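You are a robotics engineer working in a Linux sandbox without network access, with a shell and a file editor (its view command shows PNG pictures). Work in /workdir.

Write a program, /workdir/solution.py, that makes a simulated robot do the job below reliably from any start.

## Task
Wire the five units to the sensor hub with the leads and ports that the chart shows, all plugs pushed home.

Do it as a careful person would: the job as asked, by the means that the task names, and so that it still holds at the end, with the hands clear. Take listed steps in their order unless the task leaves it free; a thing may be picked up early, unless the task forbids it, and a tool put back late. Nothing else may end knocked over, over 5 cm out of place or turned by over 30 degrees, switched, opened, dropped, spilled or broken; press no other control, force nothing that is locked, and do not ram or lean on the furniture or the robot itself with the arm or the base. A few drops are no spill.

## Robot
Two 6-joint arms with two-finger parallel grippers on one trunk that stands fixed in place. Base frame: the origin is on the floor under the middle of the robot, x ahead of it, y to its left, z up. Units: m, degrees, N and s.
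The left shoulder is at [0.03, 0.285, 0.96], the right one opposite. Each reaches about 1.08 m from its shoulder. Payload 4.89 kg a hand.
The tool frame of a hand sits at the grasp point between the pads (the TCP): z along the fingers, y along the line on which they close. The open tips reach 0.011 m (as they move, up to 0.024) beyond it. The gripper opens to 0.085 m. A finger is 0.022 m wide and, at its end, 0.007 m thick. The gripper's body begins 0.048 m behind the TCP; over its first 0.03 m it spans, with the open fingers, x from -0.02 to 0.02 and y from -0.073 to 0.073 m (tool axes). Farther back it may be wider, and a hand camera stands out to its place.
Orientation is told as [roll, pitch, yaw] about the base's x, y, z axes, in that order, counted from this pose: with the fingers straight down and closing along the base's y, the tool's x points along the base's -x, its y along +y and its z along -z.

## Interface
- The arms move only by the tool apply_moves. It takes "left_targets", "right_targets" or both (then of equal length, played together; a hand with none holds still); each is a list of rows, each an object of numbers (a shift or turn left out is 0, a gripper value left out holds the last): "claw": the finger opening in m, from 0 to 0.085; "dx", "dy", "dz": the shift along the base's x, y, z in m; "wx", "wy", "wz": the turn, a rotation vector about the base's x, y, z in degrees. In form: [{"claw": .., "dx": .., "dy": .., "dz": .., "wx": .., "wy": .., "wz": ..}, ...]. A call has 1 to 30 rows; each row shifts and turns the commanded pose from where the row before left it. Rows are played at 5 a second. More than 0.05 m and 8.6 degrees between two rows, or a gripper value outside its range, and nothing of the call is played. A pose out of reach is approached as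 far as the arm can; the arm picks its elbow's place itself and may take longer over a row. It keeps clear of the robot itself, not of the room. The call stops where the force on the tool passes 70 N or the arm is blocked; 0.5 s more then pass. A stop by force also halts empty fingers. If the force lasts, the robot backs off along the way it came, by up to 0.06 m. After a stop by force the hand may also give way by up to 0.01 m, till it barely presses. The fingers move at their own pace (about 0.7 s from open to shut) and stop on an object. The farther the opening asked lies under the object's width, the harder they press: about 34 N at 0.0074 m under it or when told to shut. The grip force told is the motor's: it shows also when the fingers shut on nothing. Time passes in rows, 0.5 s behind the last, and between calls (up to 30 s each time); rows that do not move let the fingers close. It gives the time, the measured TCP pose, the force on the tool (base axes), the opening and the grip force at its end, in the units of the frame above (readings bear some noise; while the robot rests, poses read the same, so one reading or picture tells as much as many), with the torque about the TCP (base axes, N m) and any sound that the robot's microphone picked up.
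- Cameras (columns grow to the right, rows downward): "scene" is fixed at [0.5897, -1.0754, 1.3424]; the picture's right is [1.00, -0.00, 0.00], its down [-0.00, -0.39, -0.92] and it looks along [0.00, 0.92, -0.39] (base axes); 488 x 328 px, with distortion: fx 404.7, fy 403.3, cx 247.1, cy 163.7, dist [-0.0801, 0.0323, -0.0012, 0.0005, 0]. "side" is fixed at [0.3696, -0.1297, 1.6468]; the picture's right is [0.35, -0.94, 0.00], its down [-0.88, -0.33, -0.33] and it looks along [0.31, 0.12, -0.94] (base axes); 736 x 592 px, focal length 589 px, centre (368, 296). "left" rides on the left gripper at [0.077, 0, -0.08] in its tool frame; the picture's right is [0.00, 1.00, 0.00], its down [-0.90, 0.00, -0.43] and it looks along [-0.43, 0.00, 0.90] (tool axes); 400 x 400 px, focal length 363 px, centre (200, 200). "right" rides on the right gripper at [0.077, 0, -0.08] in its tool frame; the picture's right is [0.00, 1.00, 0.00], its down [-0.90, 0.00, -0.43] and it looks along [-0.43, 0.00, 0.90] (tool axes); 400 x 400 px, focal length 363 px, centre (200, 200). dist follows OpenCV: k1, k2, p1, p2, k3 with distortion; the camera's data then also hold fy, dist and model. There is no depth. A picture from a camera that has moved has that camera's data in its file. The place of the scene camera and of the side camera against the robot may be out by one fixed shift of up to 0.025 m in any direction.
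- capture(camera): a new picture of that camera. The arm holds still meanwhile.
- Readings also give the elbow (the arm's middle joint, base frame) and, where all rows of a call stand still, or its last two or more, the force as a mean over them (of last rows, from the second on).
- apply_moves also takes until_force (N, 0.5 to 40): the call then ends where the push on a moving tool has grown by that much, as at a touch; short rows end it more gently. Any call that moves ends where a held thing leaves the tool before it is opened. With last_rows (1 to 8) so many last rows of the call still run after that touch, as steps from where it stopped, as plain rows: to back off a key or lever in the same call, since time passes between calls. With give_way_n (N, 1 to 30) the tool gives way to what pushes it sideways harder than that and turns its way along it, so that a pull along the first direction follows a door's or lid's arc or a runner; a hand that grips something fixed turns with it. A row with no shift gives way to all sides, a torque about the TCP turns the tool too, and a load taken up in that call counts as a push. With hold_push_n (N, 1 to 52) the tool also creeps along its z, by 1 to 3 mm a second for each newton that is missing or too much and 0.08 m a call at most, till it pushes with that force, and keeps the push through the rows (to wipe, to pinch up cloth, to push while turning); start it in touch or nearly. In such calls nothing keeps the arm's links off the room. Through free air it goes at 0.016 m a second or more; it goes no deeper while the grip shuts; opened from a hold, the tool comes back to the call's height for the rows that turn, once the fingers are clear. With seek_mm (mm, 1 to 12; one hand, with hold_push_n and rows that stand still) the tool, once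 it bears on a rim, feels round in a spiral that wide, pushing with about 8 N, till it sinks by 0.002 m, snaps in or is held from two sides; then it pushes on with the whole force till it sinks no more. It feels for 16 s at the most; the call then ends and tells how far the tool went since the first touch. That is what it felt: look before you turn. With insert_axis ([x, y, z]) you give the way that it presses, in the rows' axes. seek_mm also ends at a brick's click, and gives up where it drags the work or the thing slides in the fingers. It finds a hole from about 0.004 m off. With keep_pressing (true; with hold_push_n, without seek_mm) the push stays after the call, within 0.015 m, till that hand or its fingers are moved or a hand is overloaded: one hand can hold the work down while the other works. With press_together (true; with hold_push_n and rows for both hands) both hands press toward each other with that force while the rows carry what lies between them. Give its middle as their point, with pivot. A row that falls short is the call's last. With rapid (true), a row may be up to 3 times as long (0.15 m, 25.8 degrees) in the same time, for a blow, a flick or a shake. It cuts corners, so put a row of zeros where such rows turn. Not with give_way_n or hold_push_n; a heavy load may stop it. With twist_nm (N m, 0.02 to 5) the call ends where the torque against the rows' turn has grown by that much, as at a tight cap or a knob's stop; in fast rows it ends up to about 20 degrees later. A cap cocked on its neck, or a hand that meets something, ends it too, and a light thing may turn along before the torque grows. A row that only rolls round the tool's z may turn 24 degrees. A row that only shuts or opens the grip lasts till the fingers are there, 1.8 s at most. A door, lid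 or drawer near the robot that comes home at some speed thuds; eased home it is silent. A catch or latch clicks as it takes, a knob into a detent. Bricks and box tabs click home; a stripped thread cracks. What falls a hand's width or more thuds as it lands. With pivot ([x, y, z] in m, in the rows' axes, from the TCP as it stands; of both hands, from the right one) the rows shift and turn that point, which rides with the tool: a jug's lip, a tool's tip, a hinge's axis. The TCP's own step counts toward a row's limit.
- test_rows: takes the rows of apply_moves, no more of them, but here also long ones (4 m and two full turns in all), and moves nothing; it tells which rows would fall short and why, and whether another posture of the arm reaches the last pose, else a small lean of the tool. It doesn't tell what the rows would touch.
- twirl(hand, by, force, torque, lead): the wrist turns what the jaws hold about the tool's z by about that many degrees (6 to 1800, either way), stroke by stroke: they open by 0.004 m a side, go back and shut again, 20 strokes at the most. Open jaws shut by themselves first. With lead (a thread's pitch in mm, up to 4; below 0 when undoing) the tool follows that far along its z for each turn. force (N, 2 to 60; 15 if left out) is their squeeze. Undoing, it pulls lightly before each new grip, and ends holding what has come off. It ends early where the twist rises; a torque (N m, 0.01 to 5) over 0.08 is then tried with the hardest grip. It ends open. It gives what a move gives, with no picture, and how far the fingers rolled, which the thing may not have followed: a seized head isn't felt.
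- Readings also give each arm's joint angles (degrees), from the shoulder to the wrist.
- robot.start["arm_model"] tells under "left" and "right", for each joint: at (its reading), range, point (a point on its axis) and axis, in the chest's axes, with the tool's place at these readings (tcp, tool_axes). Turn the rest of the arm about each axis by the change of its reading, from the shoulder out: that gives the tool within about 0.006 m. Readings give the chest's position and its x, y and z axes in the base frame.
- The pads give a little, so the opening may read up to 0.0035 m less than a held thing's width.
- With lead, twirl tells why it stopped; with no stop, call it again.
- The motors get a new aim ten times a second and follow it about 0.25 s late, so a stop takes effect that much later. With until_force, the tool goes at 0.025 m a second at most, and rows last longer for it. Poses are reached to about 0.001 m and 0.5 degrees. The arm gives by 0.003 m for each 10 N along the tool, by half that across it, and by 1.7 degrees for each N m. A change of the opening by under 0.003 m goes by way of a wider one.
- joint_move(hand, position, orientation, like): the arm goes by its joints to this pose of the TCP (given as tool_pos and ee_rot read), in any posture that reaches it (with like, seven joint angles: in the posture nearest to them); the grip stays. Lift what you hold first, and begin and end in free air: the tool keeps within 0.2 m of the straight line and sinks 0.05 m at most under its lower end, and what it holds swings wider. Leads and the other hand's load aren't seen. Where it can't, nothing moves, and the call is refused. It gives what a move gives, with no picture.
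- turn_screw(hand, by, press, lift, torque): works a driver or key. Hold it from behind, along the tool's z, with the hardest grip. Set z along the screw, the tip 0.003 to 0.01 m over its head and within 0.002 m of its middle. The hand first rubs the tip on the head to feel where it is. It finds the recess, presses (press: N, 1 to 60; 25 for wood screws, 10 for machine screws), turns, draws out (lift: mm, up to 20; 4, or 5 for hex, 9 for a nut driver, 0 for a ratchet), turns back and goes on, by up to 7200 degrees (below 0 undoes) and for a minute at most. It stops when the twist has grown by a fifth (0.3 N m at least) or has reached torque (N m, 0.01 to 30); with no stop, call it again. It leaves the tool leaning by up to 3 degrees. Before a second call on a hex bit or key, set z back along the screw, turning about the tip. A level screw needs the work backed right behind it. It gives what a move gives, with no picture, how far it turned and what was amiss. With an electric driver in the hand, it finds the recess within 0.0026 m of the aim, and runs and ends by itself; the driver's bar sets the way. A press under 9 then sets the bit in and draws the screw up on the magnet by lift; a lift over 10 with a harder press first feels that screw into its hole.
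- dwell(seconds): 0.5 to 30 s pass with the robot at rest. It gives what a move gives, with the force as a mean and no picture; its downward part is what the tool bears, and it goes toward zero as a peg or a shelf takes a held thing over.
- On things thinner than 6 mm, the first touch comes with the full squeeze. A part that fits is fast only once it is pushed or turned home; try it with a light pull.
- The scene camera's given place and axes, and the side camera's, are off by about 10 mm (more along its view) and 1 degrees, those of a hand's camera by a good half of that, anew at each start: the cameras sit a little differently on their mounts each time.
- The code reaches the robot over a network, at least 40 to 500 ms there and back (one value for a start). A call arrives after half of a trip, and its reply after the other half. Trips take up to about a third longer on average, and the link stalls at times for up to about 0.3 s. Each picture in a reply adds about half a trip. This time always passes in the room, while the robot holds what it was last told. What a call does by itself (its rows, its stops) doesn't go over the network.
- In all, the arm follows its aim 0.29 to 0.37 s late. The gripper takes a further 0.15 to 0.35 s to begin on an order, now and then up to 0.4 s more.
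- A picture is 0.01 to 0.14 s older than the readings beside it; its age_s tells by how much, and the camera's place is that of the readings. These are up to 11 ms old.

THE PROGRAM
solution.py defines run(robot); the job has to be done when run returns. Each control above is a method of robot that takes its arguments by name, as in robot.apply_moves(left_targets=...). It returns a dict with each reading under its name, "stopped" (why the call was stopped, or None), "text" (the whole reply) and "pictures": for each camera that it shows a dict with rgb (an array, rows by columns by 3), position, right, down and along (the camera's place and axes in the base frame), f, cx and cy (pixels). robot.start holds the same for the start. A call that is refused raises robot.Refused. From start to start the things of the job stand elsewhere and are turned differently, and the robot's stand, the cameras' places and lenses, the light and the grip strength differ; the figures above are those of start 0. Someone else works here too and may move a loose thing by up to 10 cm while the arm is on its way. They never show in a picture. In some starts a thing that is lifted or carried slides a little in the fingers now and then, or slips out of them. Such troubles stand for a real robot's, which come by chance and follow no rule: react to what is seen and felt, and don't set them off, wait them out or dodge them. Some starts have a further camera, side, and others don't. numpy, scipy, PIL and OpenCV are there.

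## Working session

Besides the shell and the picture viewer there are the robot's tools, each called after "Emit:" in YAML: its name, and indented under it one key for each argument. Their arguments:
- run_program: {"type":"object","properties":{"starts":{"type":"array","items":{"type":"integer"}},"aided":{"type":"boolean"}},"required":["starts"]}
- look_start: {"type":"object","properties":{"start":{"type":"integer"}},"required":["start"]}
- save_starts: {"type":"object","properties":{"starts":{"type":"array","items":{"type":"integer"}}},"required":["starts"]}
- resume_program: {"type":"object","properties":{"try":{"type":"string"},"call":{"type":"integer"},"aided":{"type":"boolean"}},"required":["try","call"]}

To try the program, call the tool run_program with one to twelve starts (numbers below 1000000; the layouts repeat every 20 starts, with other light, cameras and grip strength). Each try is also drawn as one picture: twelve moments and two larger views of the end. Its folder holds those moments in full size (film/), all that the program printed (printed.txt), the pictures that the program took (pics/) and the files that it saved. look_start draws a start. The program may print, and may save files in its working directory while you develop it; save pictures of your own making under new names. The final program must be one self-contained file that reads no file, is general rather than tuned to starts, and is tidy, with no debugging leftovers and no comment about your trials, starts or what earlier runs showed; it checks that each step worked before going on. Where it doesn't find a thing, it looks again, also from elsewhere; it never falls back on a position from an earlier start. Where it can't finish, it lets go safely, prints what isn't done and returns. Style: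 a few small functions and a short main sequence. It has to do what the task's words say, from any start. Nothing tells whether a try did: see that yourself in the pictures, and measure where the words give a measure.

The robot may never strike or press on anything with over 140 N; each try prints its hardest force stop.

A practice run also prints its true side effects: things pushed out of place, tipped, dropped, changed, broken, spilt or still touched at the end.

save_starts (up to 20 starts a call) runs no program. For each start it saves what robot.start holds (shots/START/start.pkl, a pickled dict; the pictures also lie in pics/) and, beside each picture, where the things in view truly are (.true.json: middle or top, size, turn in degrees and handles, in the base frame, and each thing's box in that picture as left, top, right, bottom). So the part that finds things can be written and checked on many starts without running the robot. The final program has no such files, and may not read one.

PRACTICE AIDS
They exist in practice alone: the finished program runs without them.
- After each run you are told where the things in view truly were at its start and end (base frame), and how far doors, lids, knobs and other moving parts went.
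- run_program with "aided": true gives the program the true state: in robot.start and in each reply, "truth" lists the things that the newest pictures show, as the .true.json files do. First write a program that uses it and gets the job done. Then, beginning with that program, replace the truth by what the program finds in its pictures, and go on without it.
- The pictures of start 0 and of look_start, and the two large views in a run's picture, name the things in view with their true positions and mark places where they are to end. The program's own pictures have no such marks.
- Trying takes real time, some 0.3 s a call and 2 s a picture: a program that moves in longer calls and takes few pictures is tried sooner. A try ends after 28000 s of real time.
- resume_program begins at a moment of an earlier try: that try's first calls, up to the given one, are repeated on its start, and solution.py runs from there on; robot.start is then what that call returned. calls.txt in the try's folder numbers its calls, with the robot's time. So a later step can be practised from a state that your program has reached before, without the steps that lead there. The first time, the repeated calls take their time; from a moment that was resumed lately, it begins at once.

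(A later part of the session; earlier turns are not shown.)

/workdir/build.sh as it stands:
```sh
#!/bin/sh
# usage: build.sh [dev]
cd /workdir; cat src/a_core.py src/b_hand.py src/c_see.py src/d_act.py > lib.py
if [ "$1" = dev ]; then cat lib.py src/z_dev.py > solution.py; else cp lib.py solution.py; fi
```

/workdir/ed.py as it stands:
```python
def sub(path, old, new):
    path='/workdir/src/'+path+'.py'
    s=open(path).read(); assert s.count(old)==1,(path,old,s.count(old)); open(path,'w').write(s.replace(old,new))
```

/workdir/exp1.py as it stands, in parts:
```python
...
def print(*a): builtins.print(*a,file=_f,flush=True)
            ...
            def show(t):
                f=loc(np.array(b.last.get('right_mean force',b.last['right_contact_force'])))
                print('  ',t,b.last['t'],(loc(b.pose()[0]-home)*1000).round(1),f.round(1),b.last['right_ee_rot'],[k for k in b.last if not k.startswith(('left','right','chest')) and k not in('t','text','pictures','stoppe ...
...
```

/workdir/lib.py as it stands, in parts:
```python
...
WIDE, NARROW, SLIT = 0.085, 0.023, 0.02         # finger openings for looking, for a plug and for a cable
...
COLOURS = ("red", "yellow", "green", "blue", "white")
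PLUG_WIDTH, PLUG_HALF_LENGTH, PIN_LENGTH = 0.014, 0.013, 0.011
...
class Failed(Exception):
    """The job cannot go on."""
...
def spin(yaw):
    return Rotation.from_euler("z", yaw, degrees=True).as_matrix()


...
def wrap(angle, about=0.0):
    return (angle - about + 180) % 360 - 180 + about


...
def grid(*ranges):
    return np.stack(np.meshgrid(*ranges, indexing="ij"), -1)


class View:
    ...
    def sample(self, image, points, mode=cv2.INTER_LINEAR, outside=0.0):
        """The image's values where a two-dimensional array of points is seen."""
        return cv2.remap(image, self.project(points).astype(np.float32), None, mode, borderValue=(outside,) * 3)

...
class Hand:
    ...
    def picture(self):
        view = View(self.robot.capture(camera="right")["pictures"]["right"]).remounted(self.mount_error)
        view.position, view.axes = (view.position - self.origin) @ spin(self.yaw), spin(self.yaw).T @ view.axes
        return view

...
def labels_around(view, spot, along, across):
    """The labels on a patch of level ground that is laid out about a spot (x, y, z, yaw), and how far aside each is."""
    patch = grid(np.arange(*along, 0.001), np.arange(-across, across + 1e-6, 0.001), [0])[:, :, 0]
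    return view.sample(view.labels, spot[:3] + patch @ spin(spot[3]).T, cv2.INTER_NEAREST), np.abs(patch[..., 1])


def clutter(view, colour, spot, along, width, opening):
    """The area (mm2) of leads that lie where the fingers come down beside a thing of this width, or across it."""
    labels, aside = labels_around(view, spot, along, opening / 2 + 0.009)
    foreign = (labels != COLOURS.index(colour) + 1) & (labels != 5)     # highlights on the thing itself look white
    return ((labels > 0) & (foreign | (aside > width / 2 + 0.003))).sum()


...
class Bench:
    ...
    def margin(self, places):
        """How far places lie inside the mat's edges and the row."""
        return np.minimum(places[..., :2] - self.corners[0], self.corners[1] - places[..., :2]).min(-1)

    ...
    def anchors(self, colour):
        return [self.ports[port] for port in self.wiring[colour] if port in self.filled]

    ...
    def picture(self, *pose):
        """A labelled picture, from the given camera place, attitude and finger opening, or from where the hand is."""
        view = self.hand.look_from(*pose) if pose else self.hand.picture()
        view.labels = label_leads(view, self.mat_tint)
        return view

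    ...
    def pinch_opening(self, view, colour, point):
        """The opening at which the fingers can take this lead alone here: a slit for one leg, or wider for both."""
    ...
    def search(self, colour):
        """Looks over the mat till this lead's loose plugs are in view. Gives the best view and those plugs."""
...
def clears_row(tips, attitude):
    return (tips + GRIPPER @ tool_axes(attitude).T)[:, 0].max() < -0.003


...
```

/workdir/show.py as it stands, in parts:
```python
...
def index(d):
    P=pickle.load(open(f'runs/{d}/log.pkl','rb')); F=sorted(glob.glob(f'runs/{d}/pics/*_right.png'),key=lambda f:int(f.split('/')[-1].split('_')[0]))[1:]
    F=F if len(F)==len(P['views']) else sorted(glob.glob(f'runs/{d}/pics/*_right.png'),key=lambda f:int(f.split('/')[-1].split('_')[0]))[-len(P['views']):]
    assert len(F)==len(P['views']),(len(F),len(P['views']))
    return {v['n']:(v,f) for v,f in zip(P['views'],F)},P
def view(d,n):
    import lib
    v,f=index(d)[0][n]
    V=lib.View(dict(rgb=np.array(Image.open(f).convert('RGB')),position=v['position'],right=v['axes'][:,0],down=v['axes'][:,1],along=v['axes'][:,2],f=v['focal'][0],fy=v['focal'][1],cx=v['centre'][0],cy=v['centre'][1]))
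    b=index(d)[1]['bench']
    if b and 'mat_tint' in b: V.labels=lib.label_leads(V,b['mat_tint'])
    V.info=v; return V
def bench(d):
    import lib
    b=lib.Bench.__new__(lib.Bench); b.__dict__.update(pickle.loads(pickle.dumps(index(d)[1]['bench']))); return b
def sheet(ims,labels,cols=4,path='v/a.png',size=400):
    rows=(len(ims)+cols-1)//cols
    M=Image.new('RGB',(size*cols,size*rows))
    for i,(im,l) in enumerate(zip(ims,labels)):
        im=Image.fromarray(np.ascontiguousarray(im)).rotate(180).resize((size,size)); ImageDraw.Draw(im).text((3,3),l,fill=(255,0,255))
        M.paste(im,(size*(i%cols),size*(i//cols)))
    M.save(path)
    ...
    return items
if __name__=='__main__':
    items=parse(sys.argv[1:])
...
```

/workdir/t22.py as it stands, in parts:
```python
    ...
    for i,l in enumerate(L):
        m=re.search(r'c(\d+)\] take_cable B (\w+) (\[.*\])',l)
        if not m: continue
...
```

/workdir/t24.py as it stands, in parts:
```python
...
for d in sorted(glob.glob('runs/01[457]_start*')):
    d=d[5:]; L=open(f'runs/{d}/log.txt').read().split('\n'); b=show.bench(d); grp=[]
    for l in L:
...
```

View /workdir/v/a.png

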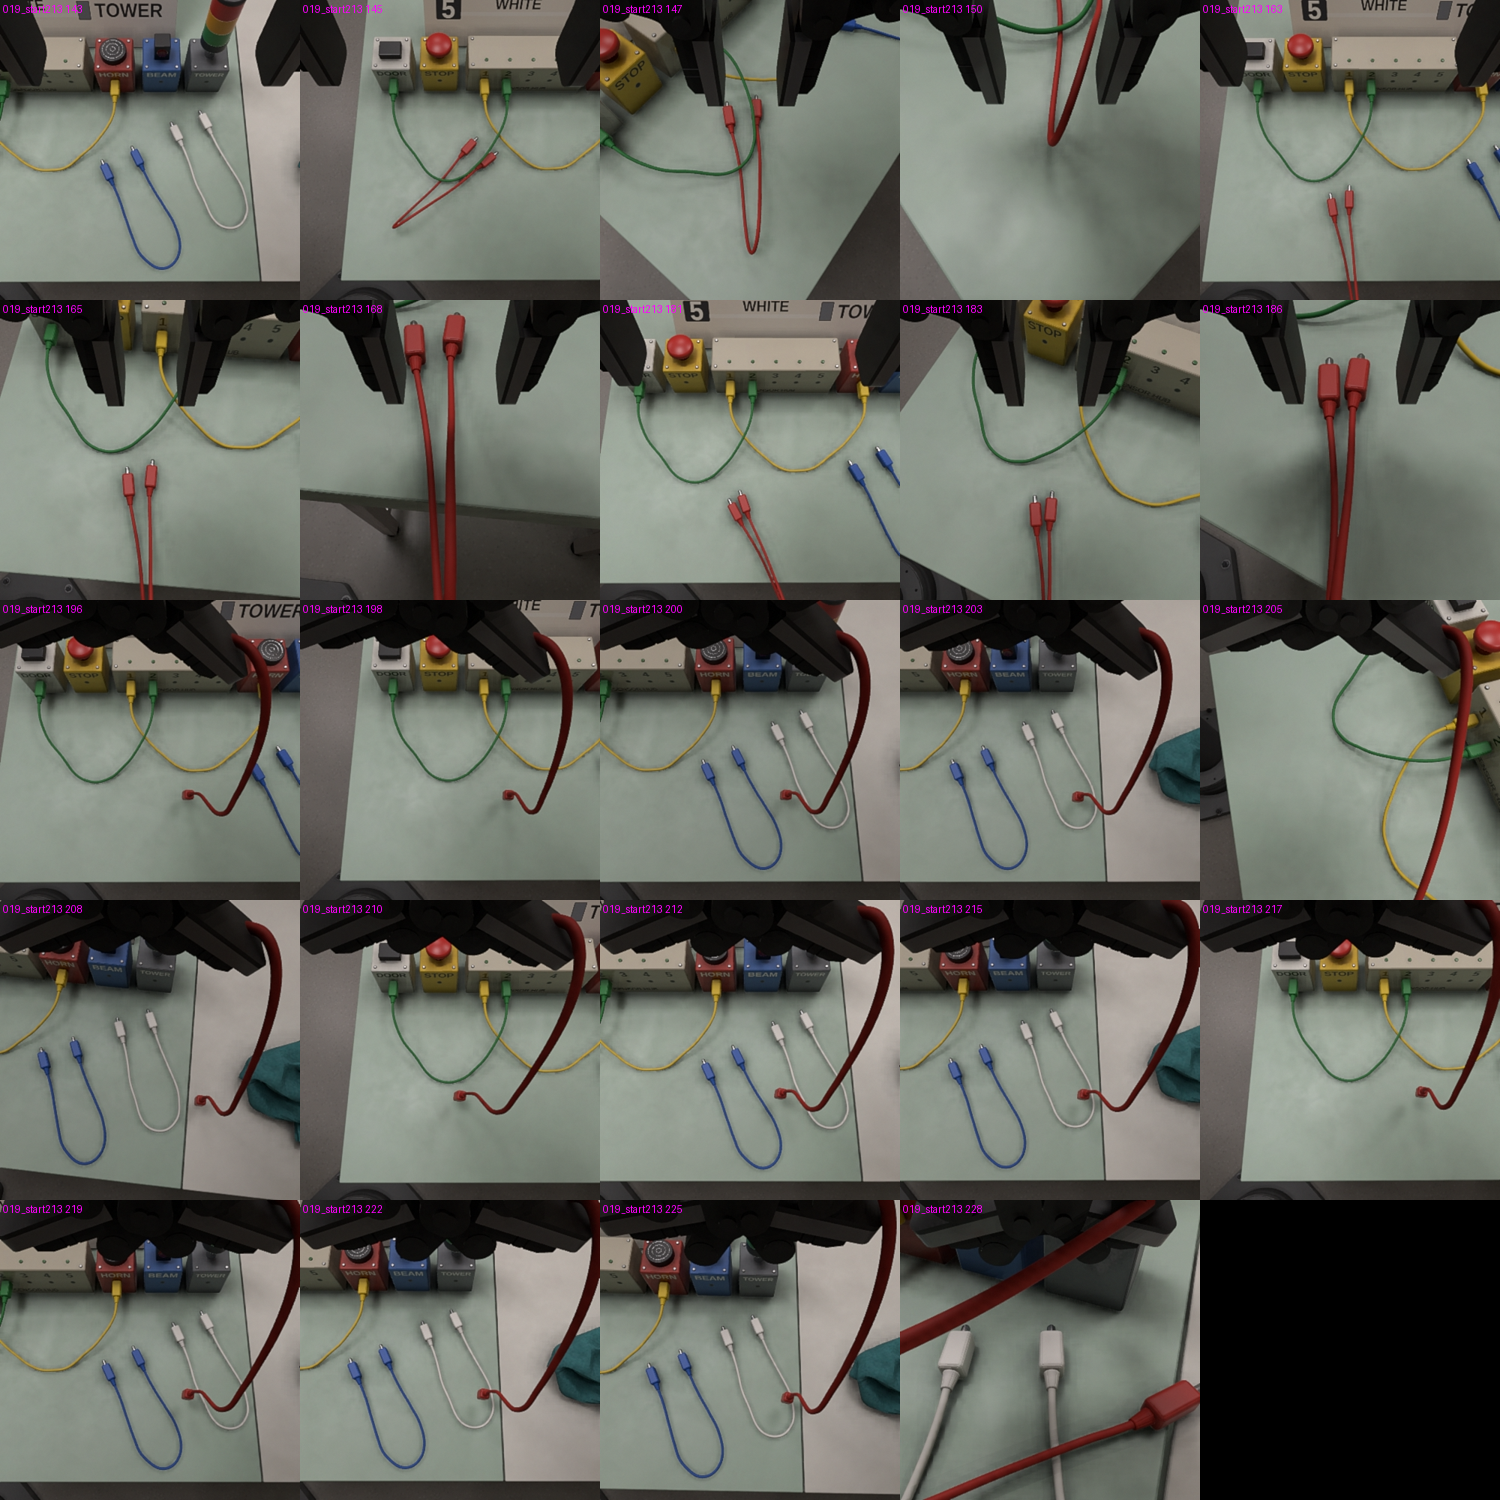

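```bash
cd /workdir
cat > t25.py <<'EOF'
# patches about pinches: rgb and labels
import re,glob,sys,numpy as np,lib,show,cv2
from lib import *
PAL=np.array([[60,60,60],[255,0,0],[255,255,0],[0,200,0],[0,80,255],[255,255,255]],np.uint8)
def pinches(pat):
    for d in sorted(glob.glob(pat)):
        d=d[5:]; L=open(f'runs/{d}/log.txt').read().split('\n')
        for i,l in enumerate(L):
            m=re.search(r'c(\d+)\] take_cable B (\w+) (\[.*\])',l)
            if m:
                n,col,p=int(m[1]),m[2],np.array((eval(m[3])+[0.02])[:5])
                if d=='019_start213' and n>190: continue
                g=[x for x in L[i:i+10] if re.search(r'grip c\d+ 0.0(02)? ->',x)]
                yield d,n,col,p,(float(g[0].split('-> ')[1].split()[0]) if g else np.nan)
def patch(d,n,p):
    V=show.view(d,n); G=p[:3]+grid(np.arange(0.04,-0.04,-0.0005),np.arange(0.02,-0.02,-0.0005),[0])[:,:,0]@spin(p[3]).T
    im=np.hstack([V.sample(V.rgb,G),PAL[V.sample(V.labels,G,cv2.INTER_NEAREST)]]).copy()
    for x0 in (0,80): cv2.rectangle(im,(x0+20,58),(x0+60,102),(255,0,255),1)
    return im[::-1,::-1]
if __name__=='__main__':
    ims=[];T=[]
    for d,n,col,p,op in pinches('runs/01[45679]_start*'):
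        V=show.view(d,n); lab,aside=labels_around(V,p,(-0.025,0.026),0.01); k=COLOURS.index(col)+1
        w=(lab==k).sum(1)[12:39].max(); w2=(lab==k).sum(1)[5:46].max(); f=((lab>0)&(lab!=k)&(lab!=5)).sum()
        if w>6 or w2>8 or f>2 or op>0.0042: ims.append(patch(d,n,p)); T.append(f'{d[1:3]}_{d[9:]} {n} w{w}/{w2} f{f} {op*1000:.1f}')
    print(len(ims)); show.sheet(ims[:72],T,cols=9,size=160)
EOF
python3 t25.py
```

```text
44
```

View /workdir/v/a.png

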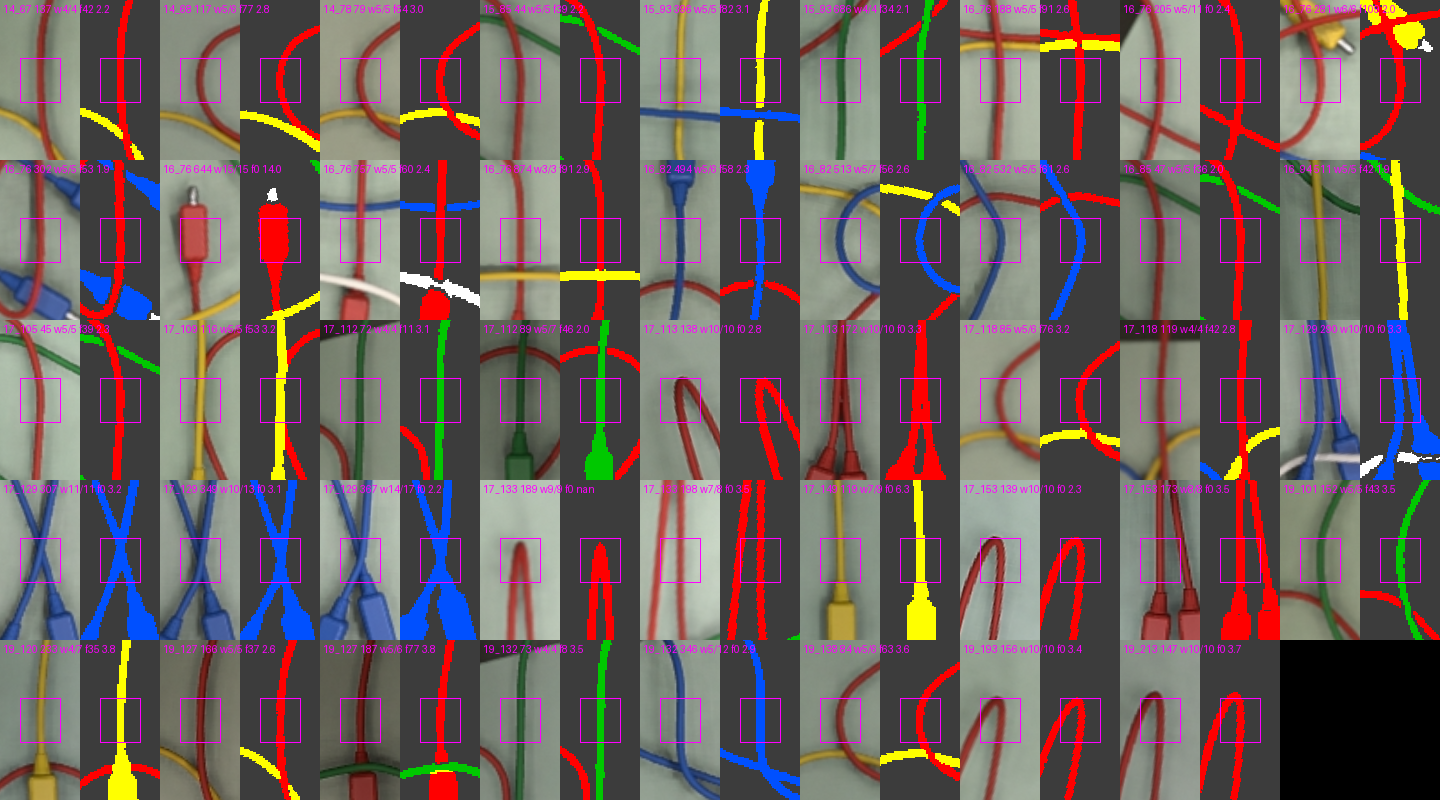

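```bash
cd /workdir && python3 - <<'EOF'
from ed import sub
sub('c_see','''        """The opening at which the fingers can take this lead alone here: a slit for one leg, or wider for both."""
        if self.margin(point) > 0.016 and clears_row(point[:3], (wrap(2 * point[3]) / 2, 0, 0)):
            labels, _ = labels_around(view, point, (-0.013, 0.014), SLIT / 2)
            single = (labels == COLOURS.index(colour) + 1).sum(1).max() < 8
            for opening in [SLIT] * int(single) + [2 * SLIT] * (not self.anchors(colour)):
                if clutter(view, colour, point, (-0.013, 0.014), opening - 0.011, opening) < 3:
                    return opening
        return np.inf
''','''        """The opening at which the fingers can take a cable here, or infinity if they can't.

        Two cables that lie together must never be pinched, since one may be driven under a fingertip. A wider
        opening is only for the bend of a loop that stands on edge, where one leg runs high above the other.
        """
        if self.margin(point) < 0.016 or not clears_row(point[:3], (wrap(2 * point[3]) / 2, 0, 0)):
            return np.inf
        labels, _ = labels_around(view, point, (-0.024, 0.025), SLIT / 2)
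        single = (labels[8:-8] == COLOURS.index(colour) + 1).sum(1).max() < 7.5
        foreign = (labels > 0) & (labels < 5) & (labels != COLOURS.index(colour) + 1)
        underneath = foreign[:12].any() and foreign[-12:].any()
        bend = not (labels[:6].any() and labels[-6:].any() or self.anchors(colour))
        for opening, allowed in ((SLIT, single and not underneath), (2 * SLIT, bend)):
            if allowed and clutter(view, colour, point, (-0.013, 0.014), opening - 0.011, opening) < 3:
                return opening
        return np.inf
''')
sub('d_act','''    if rough is None:
        return
    bench.pinched[colour].append(rough[:3])
''','''    bench.pinched[colour].append(plugs[0] if rough is None else rough)
    if rough is None:
        return
''')
sub('b_hand','''attitude=attitude, claw=claw)
        return self.picture()
''','''attitude=attitude, claw=claw)
        if self.opening < PLUG_WIDTH:
            raise Failed("the fingers no longer open")
        return self.picture()
''')
EOF
./build.sh dev; cat > t26.py <<'EOF'
from t25 import *
ims=[];T=[];N=0
for d,n,col,p,op in pinches('runs/01[45679]_start*'):
    V=show.view(d,n); b=show.bench(d); b.filled=set(); N+=1
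    o=b.pinch_opening(V,col,p)
    if o!=0.02: ims.append(patch(d,n,p)); T.append(f'{d[1:3]}_{d[9:]} {n} {p[4]}->{o}')
print(N,len(ims)); show.sheet(ims[:72],T,cols=9,size=160)
EOF
python3 t26.py; cp v/a.png v/b.png; python3 show.py 019_173:103,106,109,121,124,139,148,151,166,171,200,203,222,358,361,363,366,378,398,400
```

```text
330 25
```

View /workdir/v/b.png

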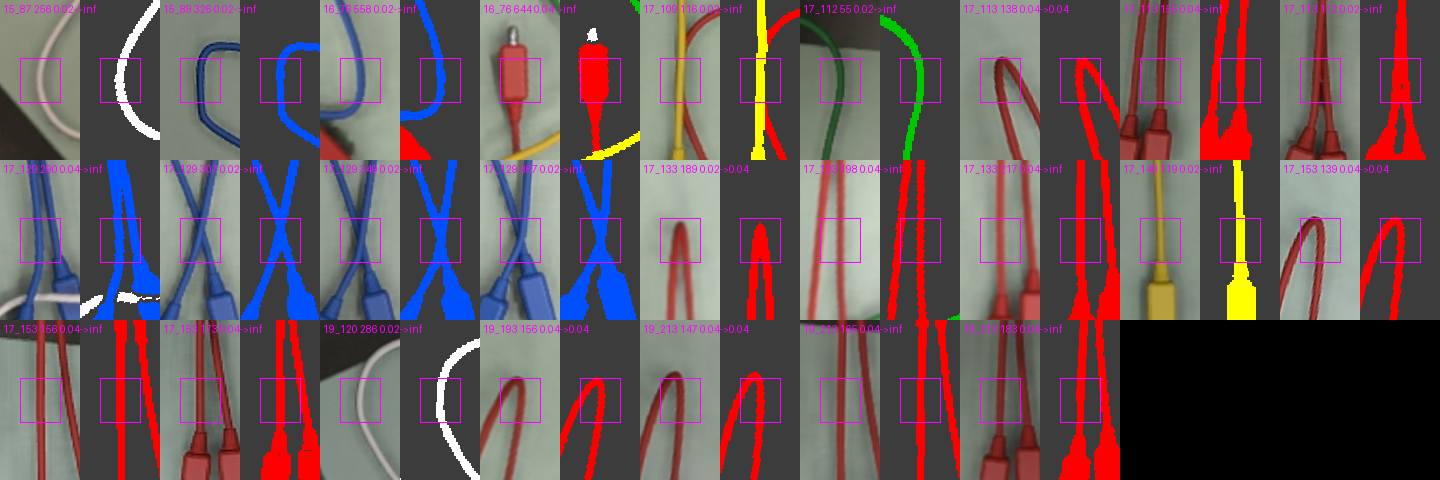

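View /workdir/v/a.png

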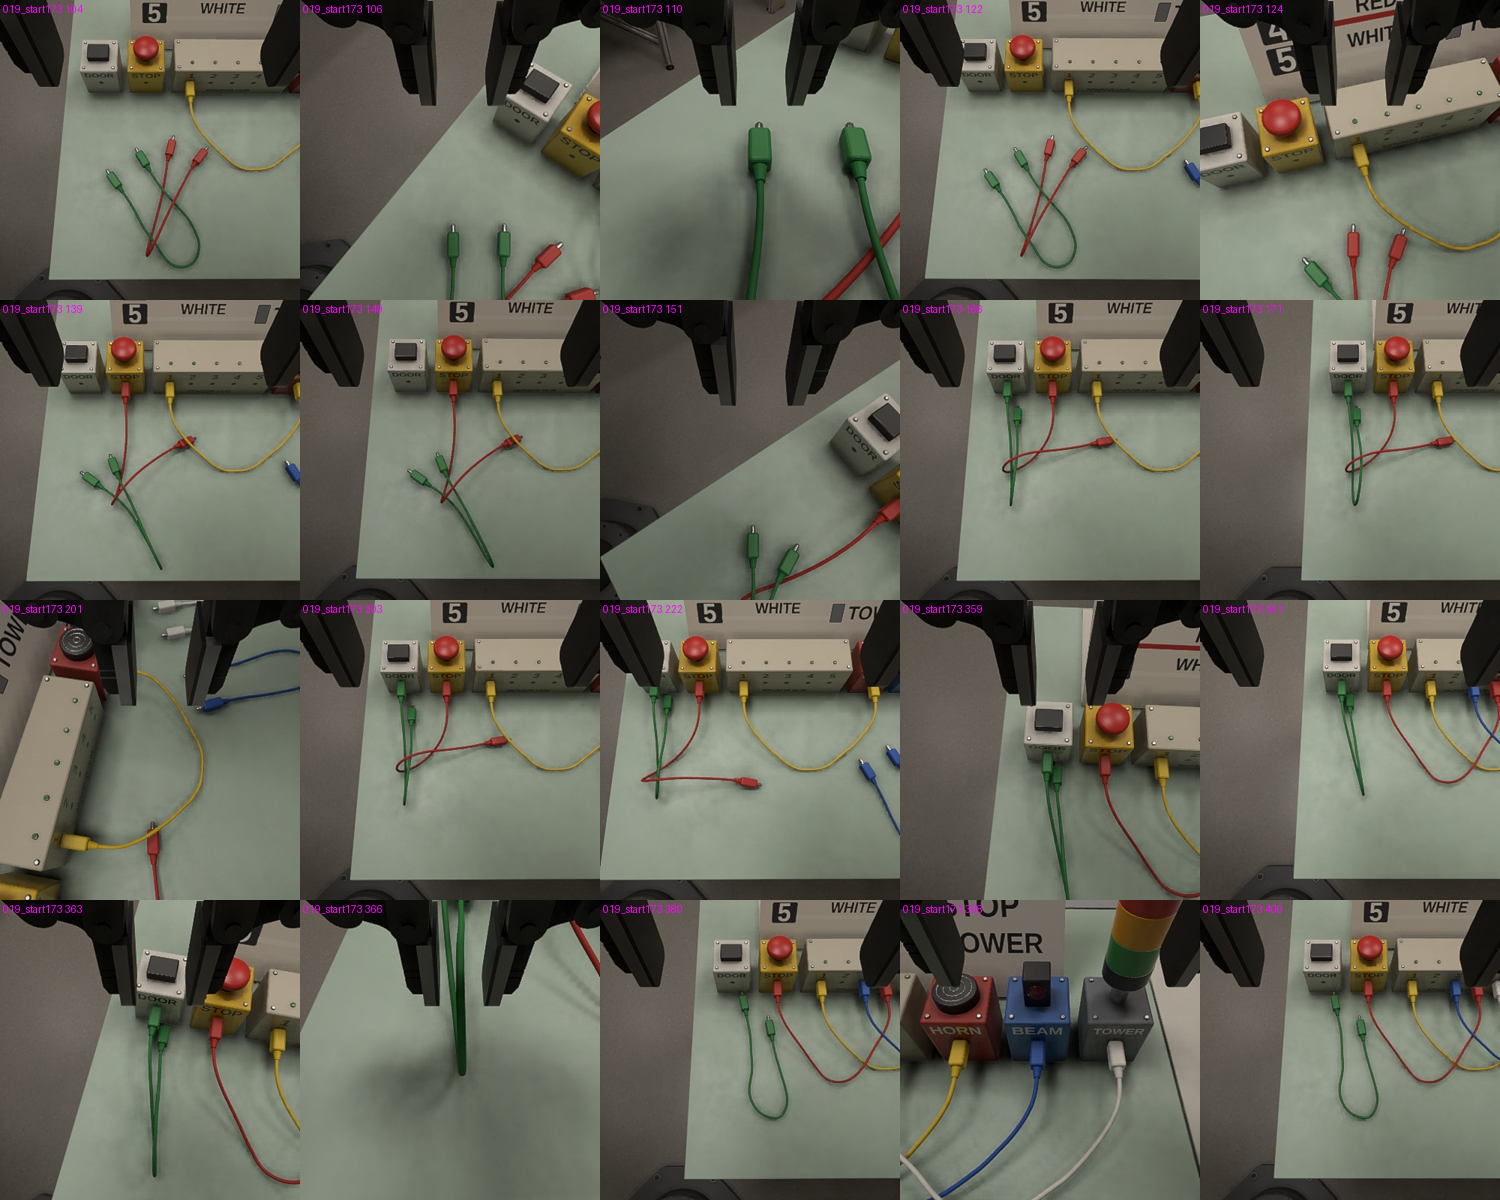

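```bash
cd /workdir && ls && wc -l src/*.py && cat build.sh && cat src/a_core.py
```

```text
ba.py
base1.py
build.sh
coarse.py
ed.py
exp1.py
exp2.py
force_over.py
lib.py
m1.py
m2.py
m3.py
m4.py
m5.py
m6.py
m7.py
mont.py
pics
plug.py
resume.py
runs
shots
show.py
solution.py
src
src_008
src_014
src_015
src_017
src_019
start0
summ.py
t1.py
t10.py
t11.py
t12.py
t13.py
t14.py
t15.py
t16.py
t17.py
t18.py
t19.py
t2.py
t20.py
t21.py
t22.py
t23.py
t24.py
t25.py
t26.py
t3.py
t4.py
t5.py
t6.py
t7.py
t8.py
t9.py
tools.py
v
  108 src/a_core.py
  284 src/b_hand.py
  330 src/c_see.py
  403 src/d_act.py
   72 src/z_dev.py
 1197 total
#!/bin/sh
# usage: build.sh [dev]
cd /workdir; cat src/a_core.py src/b_hand.py src/c_see.py src/d_act.py > lib.py
if [ "$1" = dev ]; then cat lib.py src/z_dev.py > solution.py; else cp lib.py solution.py; fi
"""Wires five units to a sensor hub as the chart behind them shows, with the right arm and its camera.

Once the ports are measured, all places are in the bench frame: the origin lies on the mat under the
hub, x points into the ports, y to the left and z up. A tool attitude is (yaw, tilt, roll) and a plug
pose is (x, y, z, yaw, pitch), with the pin pointing along the yaw. Units are m, degrees and N.
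"""
import copy
import itertools

import cv2
import numpy as np
from scipy import ndimage
from scipy.optimize import least_squares, linear_sum_assignment
from scipy.sparse.csgraph import dijkstra
from scipy.spatial import cKDTree
from scipy.spatial.transform import Rotation

AHEAD, LEFT, UP = np.eye(3)
FINGERS_DOWN = np.diag([-1.0, 1.0, -1.0])
SHOULDER = np.array([0.03, -0.285, 0.96])
CAMERA = np.array([0.077, 0.0, -0.08])          # in the tool frame
CAMERA_AXIS = np.array([-0.4306, 0.0, 0.9025])
FINGERTIP = 0.0235                              # beyond the TCP, with the fingers nearly shut
WIDE, NARROW, SLIT = 0.085, 0.023, 0.02         # finger openings for looking, for a plug and for a cable
TILT = 15.0                                     # keeps the gripper's body off the units at a port

COLOURS = ("red", "yellow", "green", "blue", "white")
PLUG_WIDTH, PLUG_HALF_LENGTH, PIN_LENGTH = 0.014, 0.013, 0.011
PLUG_REACH = 0.035                              # from a port to where the cable leaves its plug
PORT_HEIGHT, CARRY_HEIGHT = 0.04, 0.08
MAT_HALVES = (0.13, -0.2)                       # two looks from these places along the row cover the mat
LOOPS_X, OPEN_X = -0.155, -0.2                  # plugged leads hang out to the first, and leave the second free


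class Failed(Exception):
    """The job cannot go on."""


# ---------------------------------------------------------------- geometry

def spin(yaw):
    return Rotation.from_euler("z", yaw, degrees=True).as_matrix()


def rotation(yaw, tilt=0.0, roll=0.0):
    """The axes of something that heads along yaw, with its nose raised by tilt."""
    return Rotation.from_euler("yxz", np.stack(np.broadcast_arrays(-tilt, roll, yaw), -1), degrees=True).as_matrix()


def tool_axes(attitude):
    return rotation(*attitude) @ FINGERS_DOWN


def heading(vector):
    return np.degrees(np.arctan2(vector[..., 1], vector[..., 0]))


def wrap(angle, about=0.0):
    return (angle - about + 180) % 360 - 180 + about


def length(vector):
    return np.linalg.norm(vector, axis=-1)


def grid(*ranges):
    return np.stack(np.meshgrid(*ranges, indexing="ij"), -1)


class View:
    """A picture, with the camera's position and axes (right, down, along)."""

    def __init__(self, picture):
        self.rgb = picture["rgb"]
        self.position = np.array(picture["position"], float)
        self.axes = np.array([picture["right"], picture["down"], picture["along"]], float).T
        self.focal = np.array([picture["f"], picture.get("fy", picture["f"])])
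        self.centre = np.array([picture["cx"], picture["cy"]])
        self.distortion = picture.get("dist")
        red, green, blue = cv2.split(np.log(cv2.GaussianBlur(self.rgb.astype(np.float32), (0, 0), 0.6) + 8))
        self.tint = cv2.merge([red - green, blue - green, green])
        self.labels = None

    def remounted(self, error):
        """This view with the camera shifted and turned, in its own axes, by its mounting error."""
        view = copy.copy(self)
        view.position = self.position + self.axes @ error[:3]
        view.axes = self.axes @ Rotation.from_rotvec(error[3:]).as_matrix()
        return view

    def project(self, points):
        local = (points - self.position) @ self.axes
        flat = local[..., :2] / np.maximum(local[..., 2:], 1e-3)
        if self.distortion is not None:
            square = np.minimum((flat ** 2).sum(-1, keepdims=True), 2.0)
            flat = flat * (1 + square * (self.distortion[0] + square * self.distortion[1]))
        return flat * self.focal + self.centre

    def rays(self, pixels):
        rays = np.c_[(np.reshape(pixels, (-1, 2)) - self.centre) / self.focal, np.ones(np.size(pixels) // 2)]
        return rays @ self.axes.T / length(rays)[:, None]

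    def sample(self, image, points, mode=cv2.INTER_LINEAR, outside=0.0):
        """The image's values where a two-dimensional array of points is seen."""
        return cv2.remap(image, self.project(points).astype(np.float32), None, mode, borderValue=(outside,) * 3)

    def mask(self, colour):
        return (self.labels == COLOURS.index(colour) + 1).astype(np.float32)
```

```bash
cd /workdir && cat src/b_hand.py
```

```text
# ---------------------------------------------------------------- the arm

class Hand:
    """The right arm and its camera, in a frame that can be moved onto the bench."""

    def __init__(self, robot):
        self.robot, self.reply = robot, robot.start
        self.origin, self.yaw = np.zeros(3), 0.0
        self.mount_error = np.zeros(6)
        self.sounds = ""

    def shift_frame(self, origin, yaw):
        self.origin, self.yaw = self.origin + spin(self.yaw) @ origin, self.yaw + yaw

    @property
    def position(self):
        return (self.reply["right_tool_pos"] - self.origin) @ spin(self.yaw)

    @property
    def attitude(self):
        """The measured attitude, with the yaw counted through whole turns as the wrist does."""
        tilt, roll, yaw = Rotation.from_euler("xyz", self.reply["right_ee_rot"], degrees=True).as_euler("yxz", degrees=True)
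        joints = self.reply["right_joint angles"]
        return np.array([wrap(yaw, joints[0] - joints[6]) - self.yaw, -tilt, roll])

    @property
    def opening(self):
        return self.reply["right_opening"]

    @property
    def squeeze(self):
        return self.reply["right_gripper_force"]

    @property
    def force(self):
        return self.reply["right_contact_force"] @ spin(self.yaw)

    def middle_yaw(self, place):
        """The tool's yaw at the middle of the wrist's range, when the hand is at this place."""
        return heading(self.origin + spin(self.yaw) @ place[:3] - SHOULDER) - self.yaw

    def can_turn_to(self, place, yaw):
        return abs(yaw - self.middle_yaw(place)) < 158

    def play(self, rows, **options):
        self.reply = self.robot.apply_moves(right_targets=rows, **options)
        self.sounds += str(self.reply.get("heard", ""))

    def move(self, *places, attitude=None, claw=None, step=0.04, **options):
        """Moves through the places while turning to the attitude. Tells whether the hand got there unstopped."""
        corners = np.array([self.position, *places])
        start = self.attitude
        turn = np.zeros(3) if attitude is None else attitude - start
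        run = np.r_[0, np.cumsum(length(np.diff(corners, axis=0)) + 1e-9)]
        count = int(np.ceil(max(run[-1] / step, np.abs(turn).sum() / 7)))
        shares = np.r_[np.arange(count), count - 0.4, count - 0.1, count, count] / count
        points = np.stack([np.interp(shares * run[-1], run, c) for c in corners.T], -1) @ spin(self.yaw).T
        turns = Rotation.from_matrix(spin(self.yaw) @ rotation(*(start + shares[:, None] * turn).T))
        steps = np.c_[np.diff(points, axis=0), (turns[1:] * turns[:-1].inv()).as_rotvec(degrees=True)]
        rows = [dict(zip(("dx", "dy", "dz", "wx", "wy", "wz"), row)) for row in steps.tolist()]
        if claw is not None:
            rows[0]["claw"] = claw
        for first in range(0, len(rows), 30):
            self.play(rows[first:first + 30], **options)
            if self.reply["stopped"]:
                return False
        if length(self.position - corners[-1]) > 0.002:     # a lagging arm gets time to settle
            self.play([{}])
        return length(self.position - corners[-1]) < 0.005

    def grip(self, opening):
        self.play([{"claw": opening}, {}])

    def picture(self):
        view = View(self.robot.capture(camera="right")["pictures"]["right"]).remounted(self.mount_error)
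        view.position, view.axes = (view.position - self.origin) @ spin(self.yaw), spin(self.yaw).T @ view.axes
        return view

    def look_from(self, eye, attitude, claw=WIDE):
        self.move(eye - tool_axes(attitude) @ CAMERA, attitude=attitude, claw=claw)
        if self.opening < PLUG_WIDTH:
            raise Failed("the fingers no longer open")
        return self.picture()

    def look_at(self, target, distance, attitude):
        return self.look_from(target - distance * tool_axes(attitude) @ CAMERA_AXIS, attitude)


def park_left_arm(robot):
    """Takes the left hand out to its own side, where it is not in the right arm's way."""
    shift = np.array([0.3, 0.62, 1.15]) - robot.start["left_tool_pos"]
    count = int(length(shift) / 0.04) + 1
    robot.apply_moves(left_targets=[dict(zip(("dx", "dy", "dz"), (shift / count).tolist()))] * count)


# ---------------------------------------------------------------- finding the row and measuring its ports

UNIT_PATCH = np.array([0.038, 0, 0.025])        # the middle of what is seen of a unit, from the foot of its front


def unit_masks(view):
    """The yellow, red and blue pixels, each under the place of the unit of that colour along the row."""
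    hue, saturation, value = cv2.split(cv2.cvtColor(view.rgb.astype(np.float32) / 255, cv2.COLOR_RGB2HSV))
    saturation = saturation * (value > 0.1)
    return {0.147: (hue > 34) & (hue < 60) & (saturation > 0.62),
            -0.147: ((hue < 16) | (hue > 340)) & (saturation > 0.5),
            -0.222: (hue > 204) & (hue < 240) & (saturation > 0.42)}


def match_row(views, heights):
    """Where the three coloured units line up best in these views: (score, middle of the hub, facing yaw)."""
    cell, best = 0.01, (-1.0, None, None)
    masks = [unit_masks(view) for view in views]
    for height in heights:
        plane = grid(np.arange(0, 1.4, cell), np.arange(-0.9, 0.9, cell), [height])[:, :, 0]
        maps = {place: cv2.blur(sum(v.sample(m[place].astype(np.float32), plane) for v, m in zip(views, masks)) ** 2, (5, 5))
                for place in masks[0]}
        for yaw in range(-88, 89, 2):
            x, y, _ = spin(yaw) @ LEFT / cell
            score = np.prod([cv2.warpAffine(seen, np.array([[1, 0, -place * y], [0, 1, -place * x]]), seen.shape[::-1])
                             for place, seen in maps.items()], axis=0) ** (1 / 3) / len(views) ** 2
            if score.max() > best[0]:
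                best = (score.max(), plane.reshape(-1, 3)[score.argmax()], yaw)
    return best


def adjust_row(views, hub, yaw):
    """The middle of the hub and the facing yaw, adjusted so that the coloured units fall on their patches."""
    patches = []
    for view in views:
        for place, mask in unit_masks(view).items():
            pixels, centre = np.argwhere(mask)[:, ::-1], view.project(hub + place * spin(yaw) @ LEFT)
            for _ in range(5):
                near = length(pixels - centre) < 0.055 * view.focal[0] / length(hub - view.position)
                centre = np.average(pixels, 0, near + 1e-9)
            patches.append((view, place, centre))
    row = least_squares(lambda row: np.concatenate([view.project(row[:3] + place * spin(row[3]) @ LEFT) - centre
                                                    for view, place, centre in patches]), np.r_[hub, yaw], loss="soft_l1").x
    return row[:3], row[3]


def find_row(hand):
    """Puts the hand's frame roughly onto the bench."""
    heights = np.arange(0.66, 0.93, 0.02)
    views = [View(picture) for picture in hand.robot.start["pictures"].values()]
    for sweep in (0, 35, -35, 70, None):
        _, hub, yaw = match_row(views, heights)
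        middle = np.array([*(hub - 0.035 * spin(yaw) @ LEFT)[:2], max(hub[2], 0.76)])
        close = [hand.look_at(middle, 0.62, (yaw + turn, tilt, 0)) for turn, tilt in ((10, 0), (-10, 25))]
        score, hub, yaw = match_row(close, heights)
        if score > 0.2:
            hub, yaw = adjust_row(close, hub, yaw)
            hand.shift_frame(hub - spin(yaw) @ UNIT_PATCH, yaw)
            return
        if sweep is not None:
            views += close + [hand.look_from(np.array([0.35, -0.1, 1.35]), (sweep, 10, 0))]
    raise Failed("the hub and its units were not found")


def find_holes(view):
    """The pixels of the dark round holes that lie about in the plane of the units' fronts."""
    cell = 0.0004
    front = grid([0], np.arange(-0.42, 0.36, cell), np.arange(-0.02, 0.1, cell))[0]
    light = view.sample(view.rgb.astype(np.float32).sum(-1), front, cv2.INTER_CUBIC, np.nan)
    seen = ndimage.binary_erosion(np.isfinite(light), iterations=15)
    light = np.log(np.nan_to_num(light).clip(0) + 15)
    smooth = ndimage.gaussian_filter(light, 2)
    rim, core = ([np.roll(smooth, offset, (0, 1)) for offset in np.rint(ring(0, radius / cell)[:, 1:]).astype(int)]
                 for radius in (0.0046, 0.0012))
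    darkness = (np.min(rim, 0) - np.max(core, 0)) * seen
    offsets = grid(np.arange(-12, 13), np.arange(-12, 13))
    radius, holes = length(offsets), []
    for spot in np.argwhere((darkness > 0.08) & (darkness == ndimage.maximum_filter(darkness, 15))).astype(float):
        for _ in range(3):
            patch = cv2.getRectSubPix(light, (25, 25), (spot[1], spot[0]))
            dark, bright = np.median(patch[radius < 4]), np.median(patch[(radius > 9.5) & (radius < 12)])
            weight = np.clip(((bright - patch) / max(bright - dark, 0.01) - 0.3) / 0.4, 0, 1) * (radius < 9.5) + 1e-9
            spot += np.average(offsets.reshape(-1, 2), 0, weight.ravel())
        holes.append(view.project(front[0, 0] + np.r_[0, spot * cell]))
    return np.reshape(holes, (-1, 2))


def link_holes(views):
    """Holes seen in three views or more: their rough places, and their sightings as (hole, view, pixel)."""
    holes = [find_holes(view) for view in views]
    owner = np.concatenate([np.full(len(h), k) for k, h in enumerate(holes)])
    pixels, eyes = np.concatenate(holes), np.array([view.position for view in views])[owner]
    rays = np.concatenate([view.rays(h) for view, h in zip(views, holes)])
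    i, j = np.nonzero((owner[:, None] < owner) & (rays @ rays.T < 0.97))
    square = np.cross(rays[j], np.cross(rays[i], rays[j]))
    places = eyes[i] + rays[i] * (((eyes[j] - eyes[i]) * square).sum(1) / (rays[i] * square).sum(1))[:, None]
    places = places[length(places[:, ::2] - [0, PORT_HEIGHT]) < 0.07]
    votes = np.clip(1 - (length(np.cross(places[:, None] - eyes, rays)) / 0.008) ** 2, 0, 1)
    found, sightings = [], []
    while len(places):
        best = np.argmax(sum(votes[:, owner == k].max(1) for k in set(owner)))
        members = [np.argmax(votes[best] * (owner == k)) for k in set(owner[votes[best] > 0])]
        if len(members) < 3:
            break
        sightings += [(len(found), owner[m], pixels[m]) for m in members]
        found.append(places[best])
        votes[:, members] = 0
    return np.array(found), sightings


def measure_ports(views):
    """The ports from left to right and the camera's mounting error, adjusted together; None unless ten line up."""
    places, sightings = link_holes(views)
    if len(places) < 10:
        return None

    def misfit(unknowns):
        mounted, holes = [view.remounted(unknowns[:6]) for view in views], unknowns[6:].reshape(-1, 3)
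        return np.concatenate([mounted[k].project(holes[i]) - pixel for i, k, pixel in sightings] + [unknowns[:6] / 0.03])

    best = least_squares(misfit, np.r_[np.zeros(6), places.ravel()], loss="soft_l1", f_scale=0.4, x_scale=0.001).x
    holes = best[6:].reshape(-1, 3)
    lines = [length(np.cross(holes - a, (b - a) / length(b - a))) < 0.0015
             for a, b in itertools.combinations(holes, 2) if abs(b - a)[2] < 0.002]
    ports = holes[max(lines, key=np.sum, default=[])]
    return (ports[np.argsort(-ports[:, 1])], best[:6]) if len(ports) == 10 else None


SURVEY = [(0.18, -25, 35, 0), (0.18, 0, 20, 0), (0.16, 25, 35, 0), (0.04, 25, 25, -25), (0.03, 0, 42, 0),
          (0.02, -28, 25, 25), (-0.1, -25, 35, 0), (-0.11, 0, 12, 0), (-0.13, 28, 32, 0), (-0.24, 25, 30, 0),
          (-0.25, 0, 38, 0), (-0.24, -25, 28, 0)]     # place along the row, then the tool's attitude


def survey_row(hand):
    """Measures the ports and sets the hand's frame and camera right. Gives the ports and the tint around each."""
    for offset in (0, 0.025, -0.025):
        views = [hand.look_at(np.array([0, y + offset, PORT_HEIGHT]), 0.25 + abs(offset), attitude)
                 for y, *attitude in SURVEY]
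        measured = measure_ports(views)
        if measured:
            break
    else:
        raise Failed("the ten ports were not found")
    ports, hand.mount_error = measured
    beside = ports[:, None] + grid([0], [-0.014, -0.011, 0.011, 0.014], [-0.008, -0.004, 0]).reshape(-1, 3)
    tints = [view.remounted(hand.mount_error).sample(view.tint, beside, outside=np.nan) for view in views]
    hub = np.argmin(ports[:-4, 1] - ports[4:, 1])
    origin, yaw = ports[hub:hub + 5].mean(0) - PORT_HEIGHT * UP, heading(ports[0] - ports[-1]) - 90
    hand.shift_frame(origin, yaw)
    return (ports - origin) @ spin(yaw), np.nanmedian(np.concatenate(tints, 1), 1), hub


# ---------------------------------------------------------------- reading the chart

LINE_TINTS = np.array([[1.0, 0.0], [0.15, -1.0], [-0.85, -0.5], [-0.65, 0.75]])    # of the first four COLOURS


def chart_rows(view):
    """For hub ports 1 to 5, the colour of the line and the tint of the unit's swatch; None if it can't be made out."""
    slope, across = np.meshgrid(np.arange(0.32, 0.01, -0.001), np.arange(0.25, -0.25, -0.001), indexing="ij")
    tint = view.sample(view.tint, np.stack([0.085 + 0.45 * slope, across, 0.89 * slope], -1))
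    tint -= np.median(tint[60:240, 120:380], (0, 1))
    number_box = np.ones((38, 58), np.float32)
    number_box[3:35, 8:50], number_box[7:31, 22:36] = 0, 0.6
    _, likeness, _, (left, top) = cv2.minMaxLoc(
        cv2.matchTemplate(tint[:, :220, 2], np.tile(number_box, (5, 1)), cv2.TM_CCOEFF_NORMED))
    if likeness < 0.5:
        return None
    rows = np.split(tint[top:top + 5 * 38, left + 58:], 5)
    strength = np.array([(np.median(row[:, :100, :2], 1) @ LINE_TINTS.T).max(0) for row in rows])
    leads = linear_sum_assignment(np.c_[strength, np.full(5, 0.3)], maximize=True)[1]
    if any((lead < 4) != (max(s) > 0.3) for lead, s in zip(leads, strength)):
        return None
    swatch = np.argmax(ndimage.uniform_filter1d(sum(np.median(length(row[:, :260, :2]), 0) for row in rows), 15))
    return [COLOURS[k] for k in leads], np.array([np.median(row[12:-12, swatch - 5:swatch + 6], (0, 1)) for row in rows])


def read_chart(hand, tints, hub):
    """For each lead's colour, the numbers of its two ports in the row, the left one first."""
    for distance, yaw, tilt in ((0.55, 0, 22), (0.6, 10, 12), (0.5, -10, 30), (0.62, -5, 20)):
        rows = chart_rows(hand.look_at(np.array([0.1, 0, 0.1]), distance, (yaw, tilt, 0)))
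        if rows:
            leads, swatches = rows
            units = np.r_[:hub, hub + 5:len(tints)]
            unlike = length((swatches - swatches.mean(0))[:, None] - (tints[units] - tints[units].mean(0)))
            return {lead: sorted((hub + k, units[unit])) for lead, k, unit in zip(leads, *linear_sum_assignment(unlike ** 2))}
    raise Failed("the chart could not be read")
```

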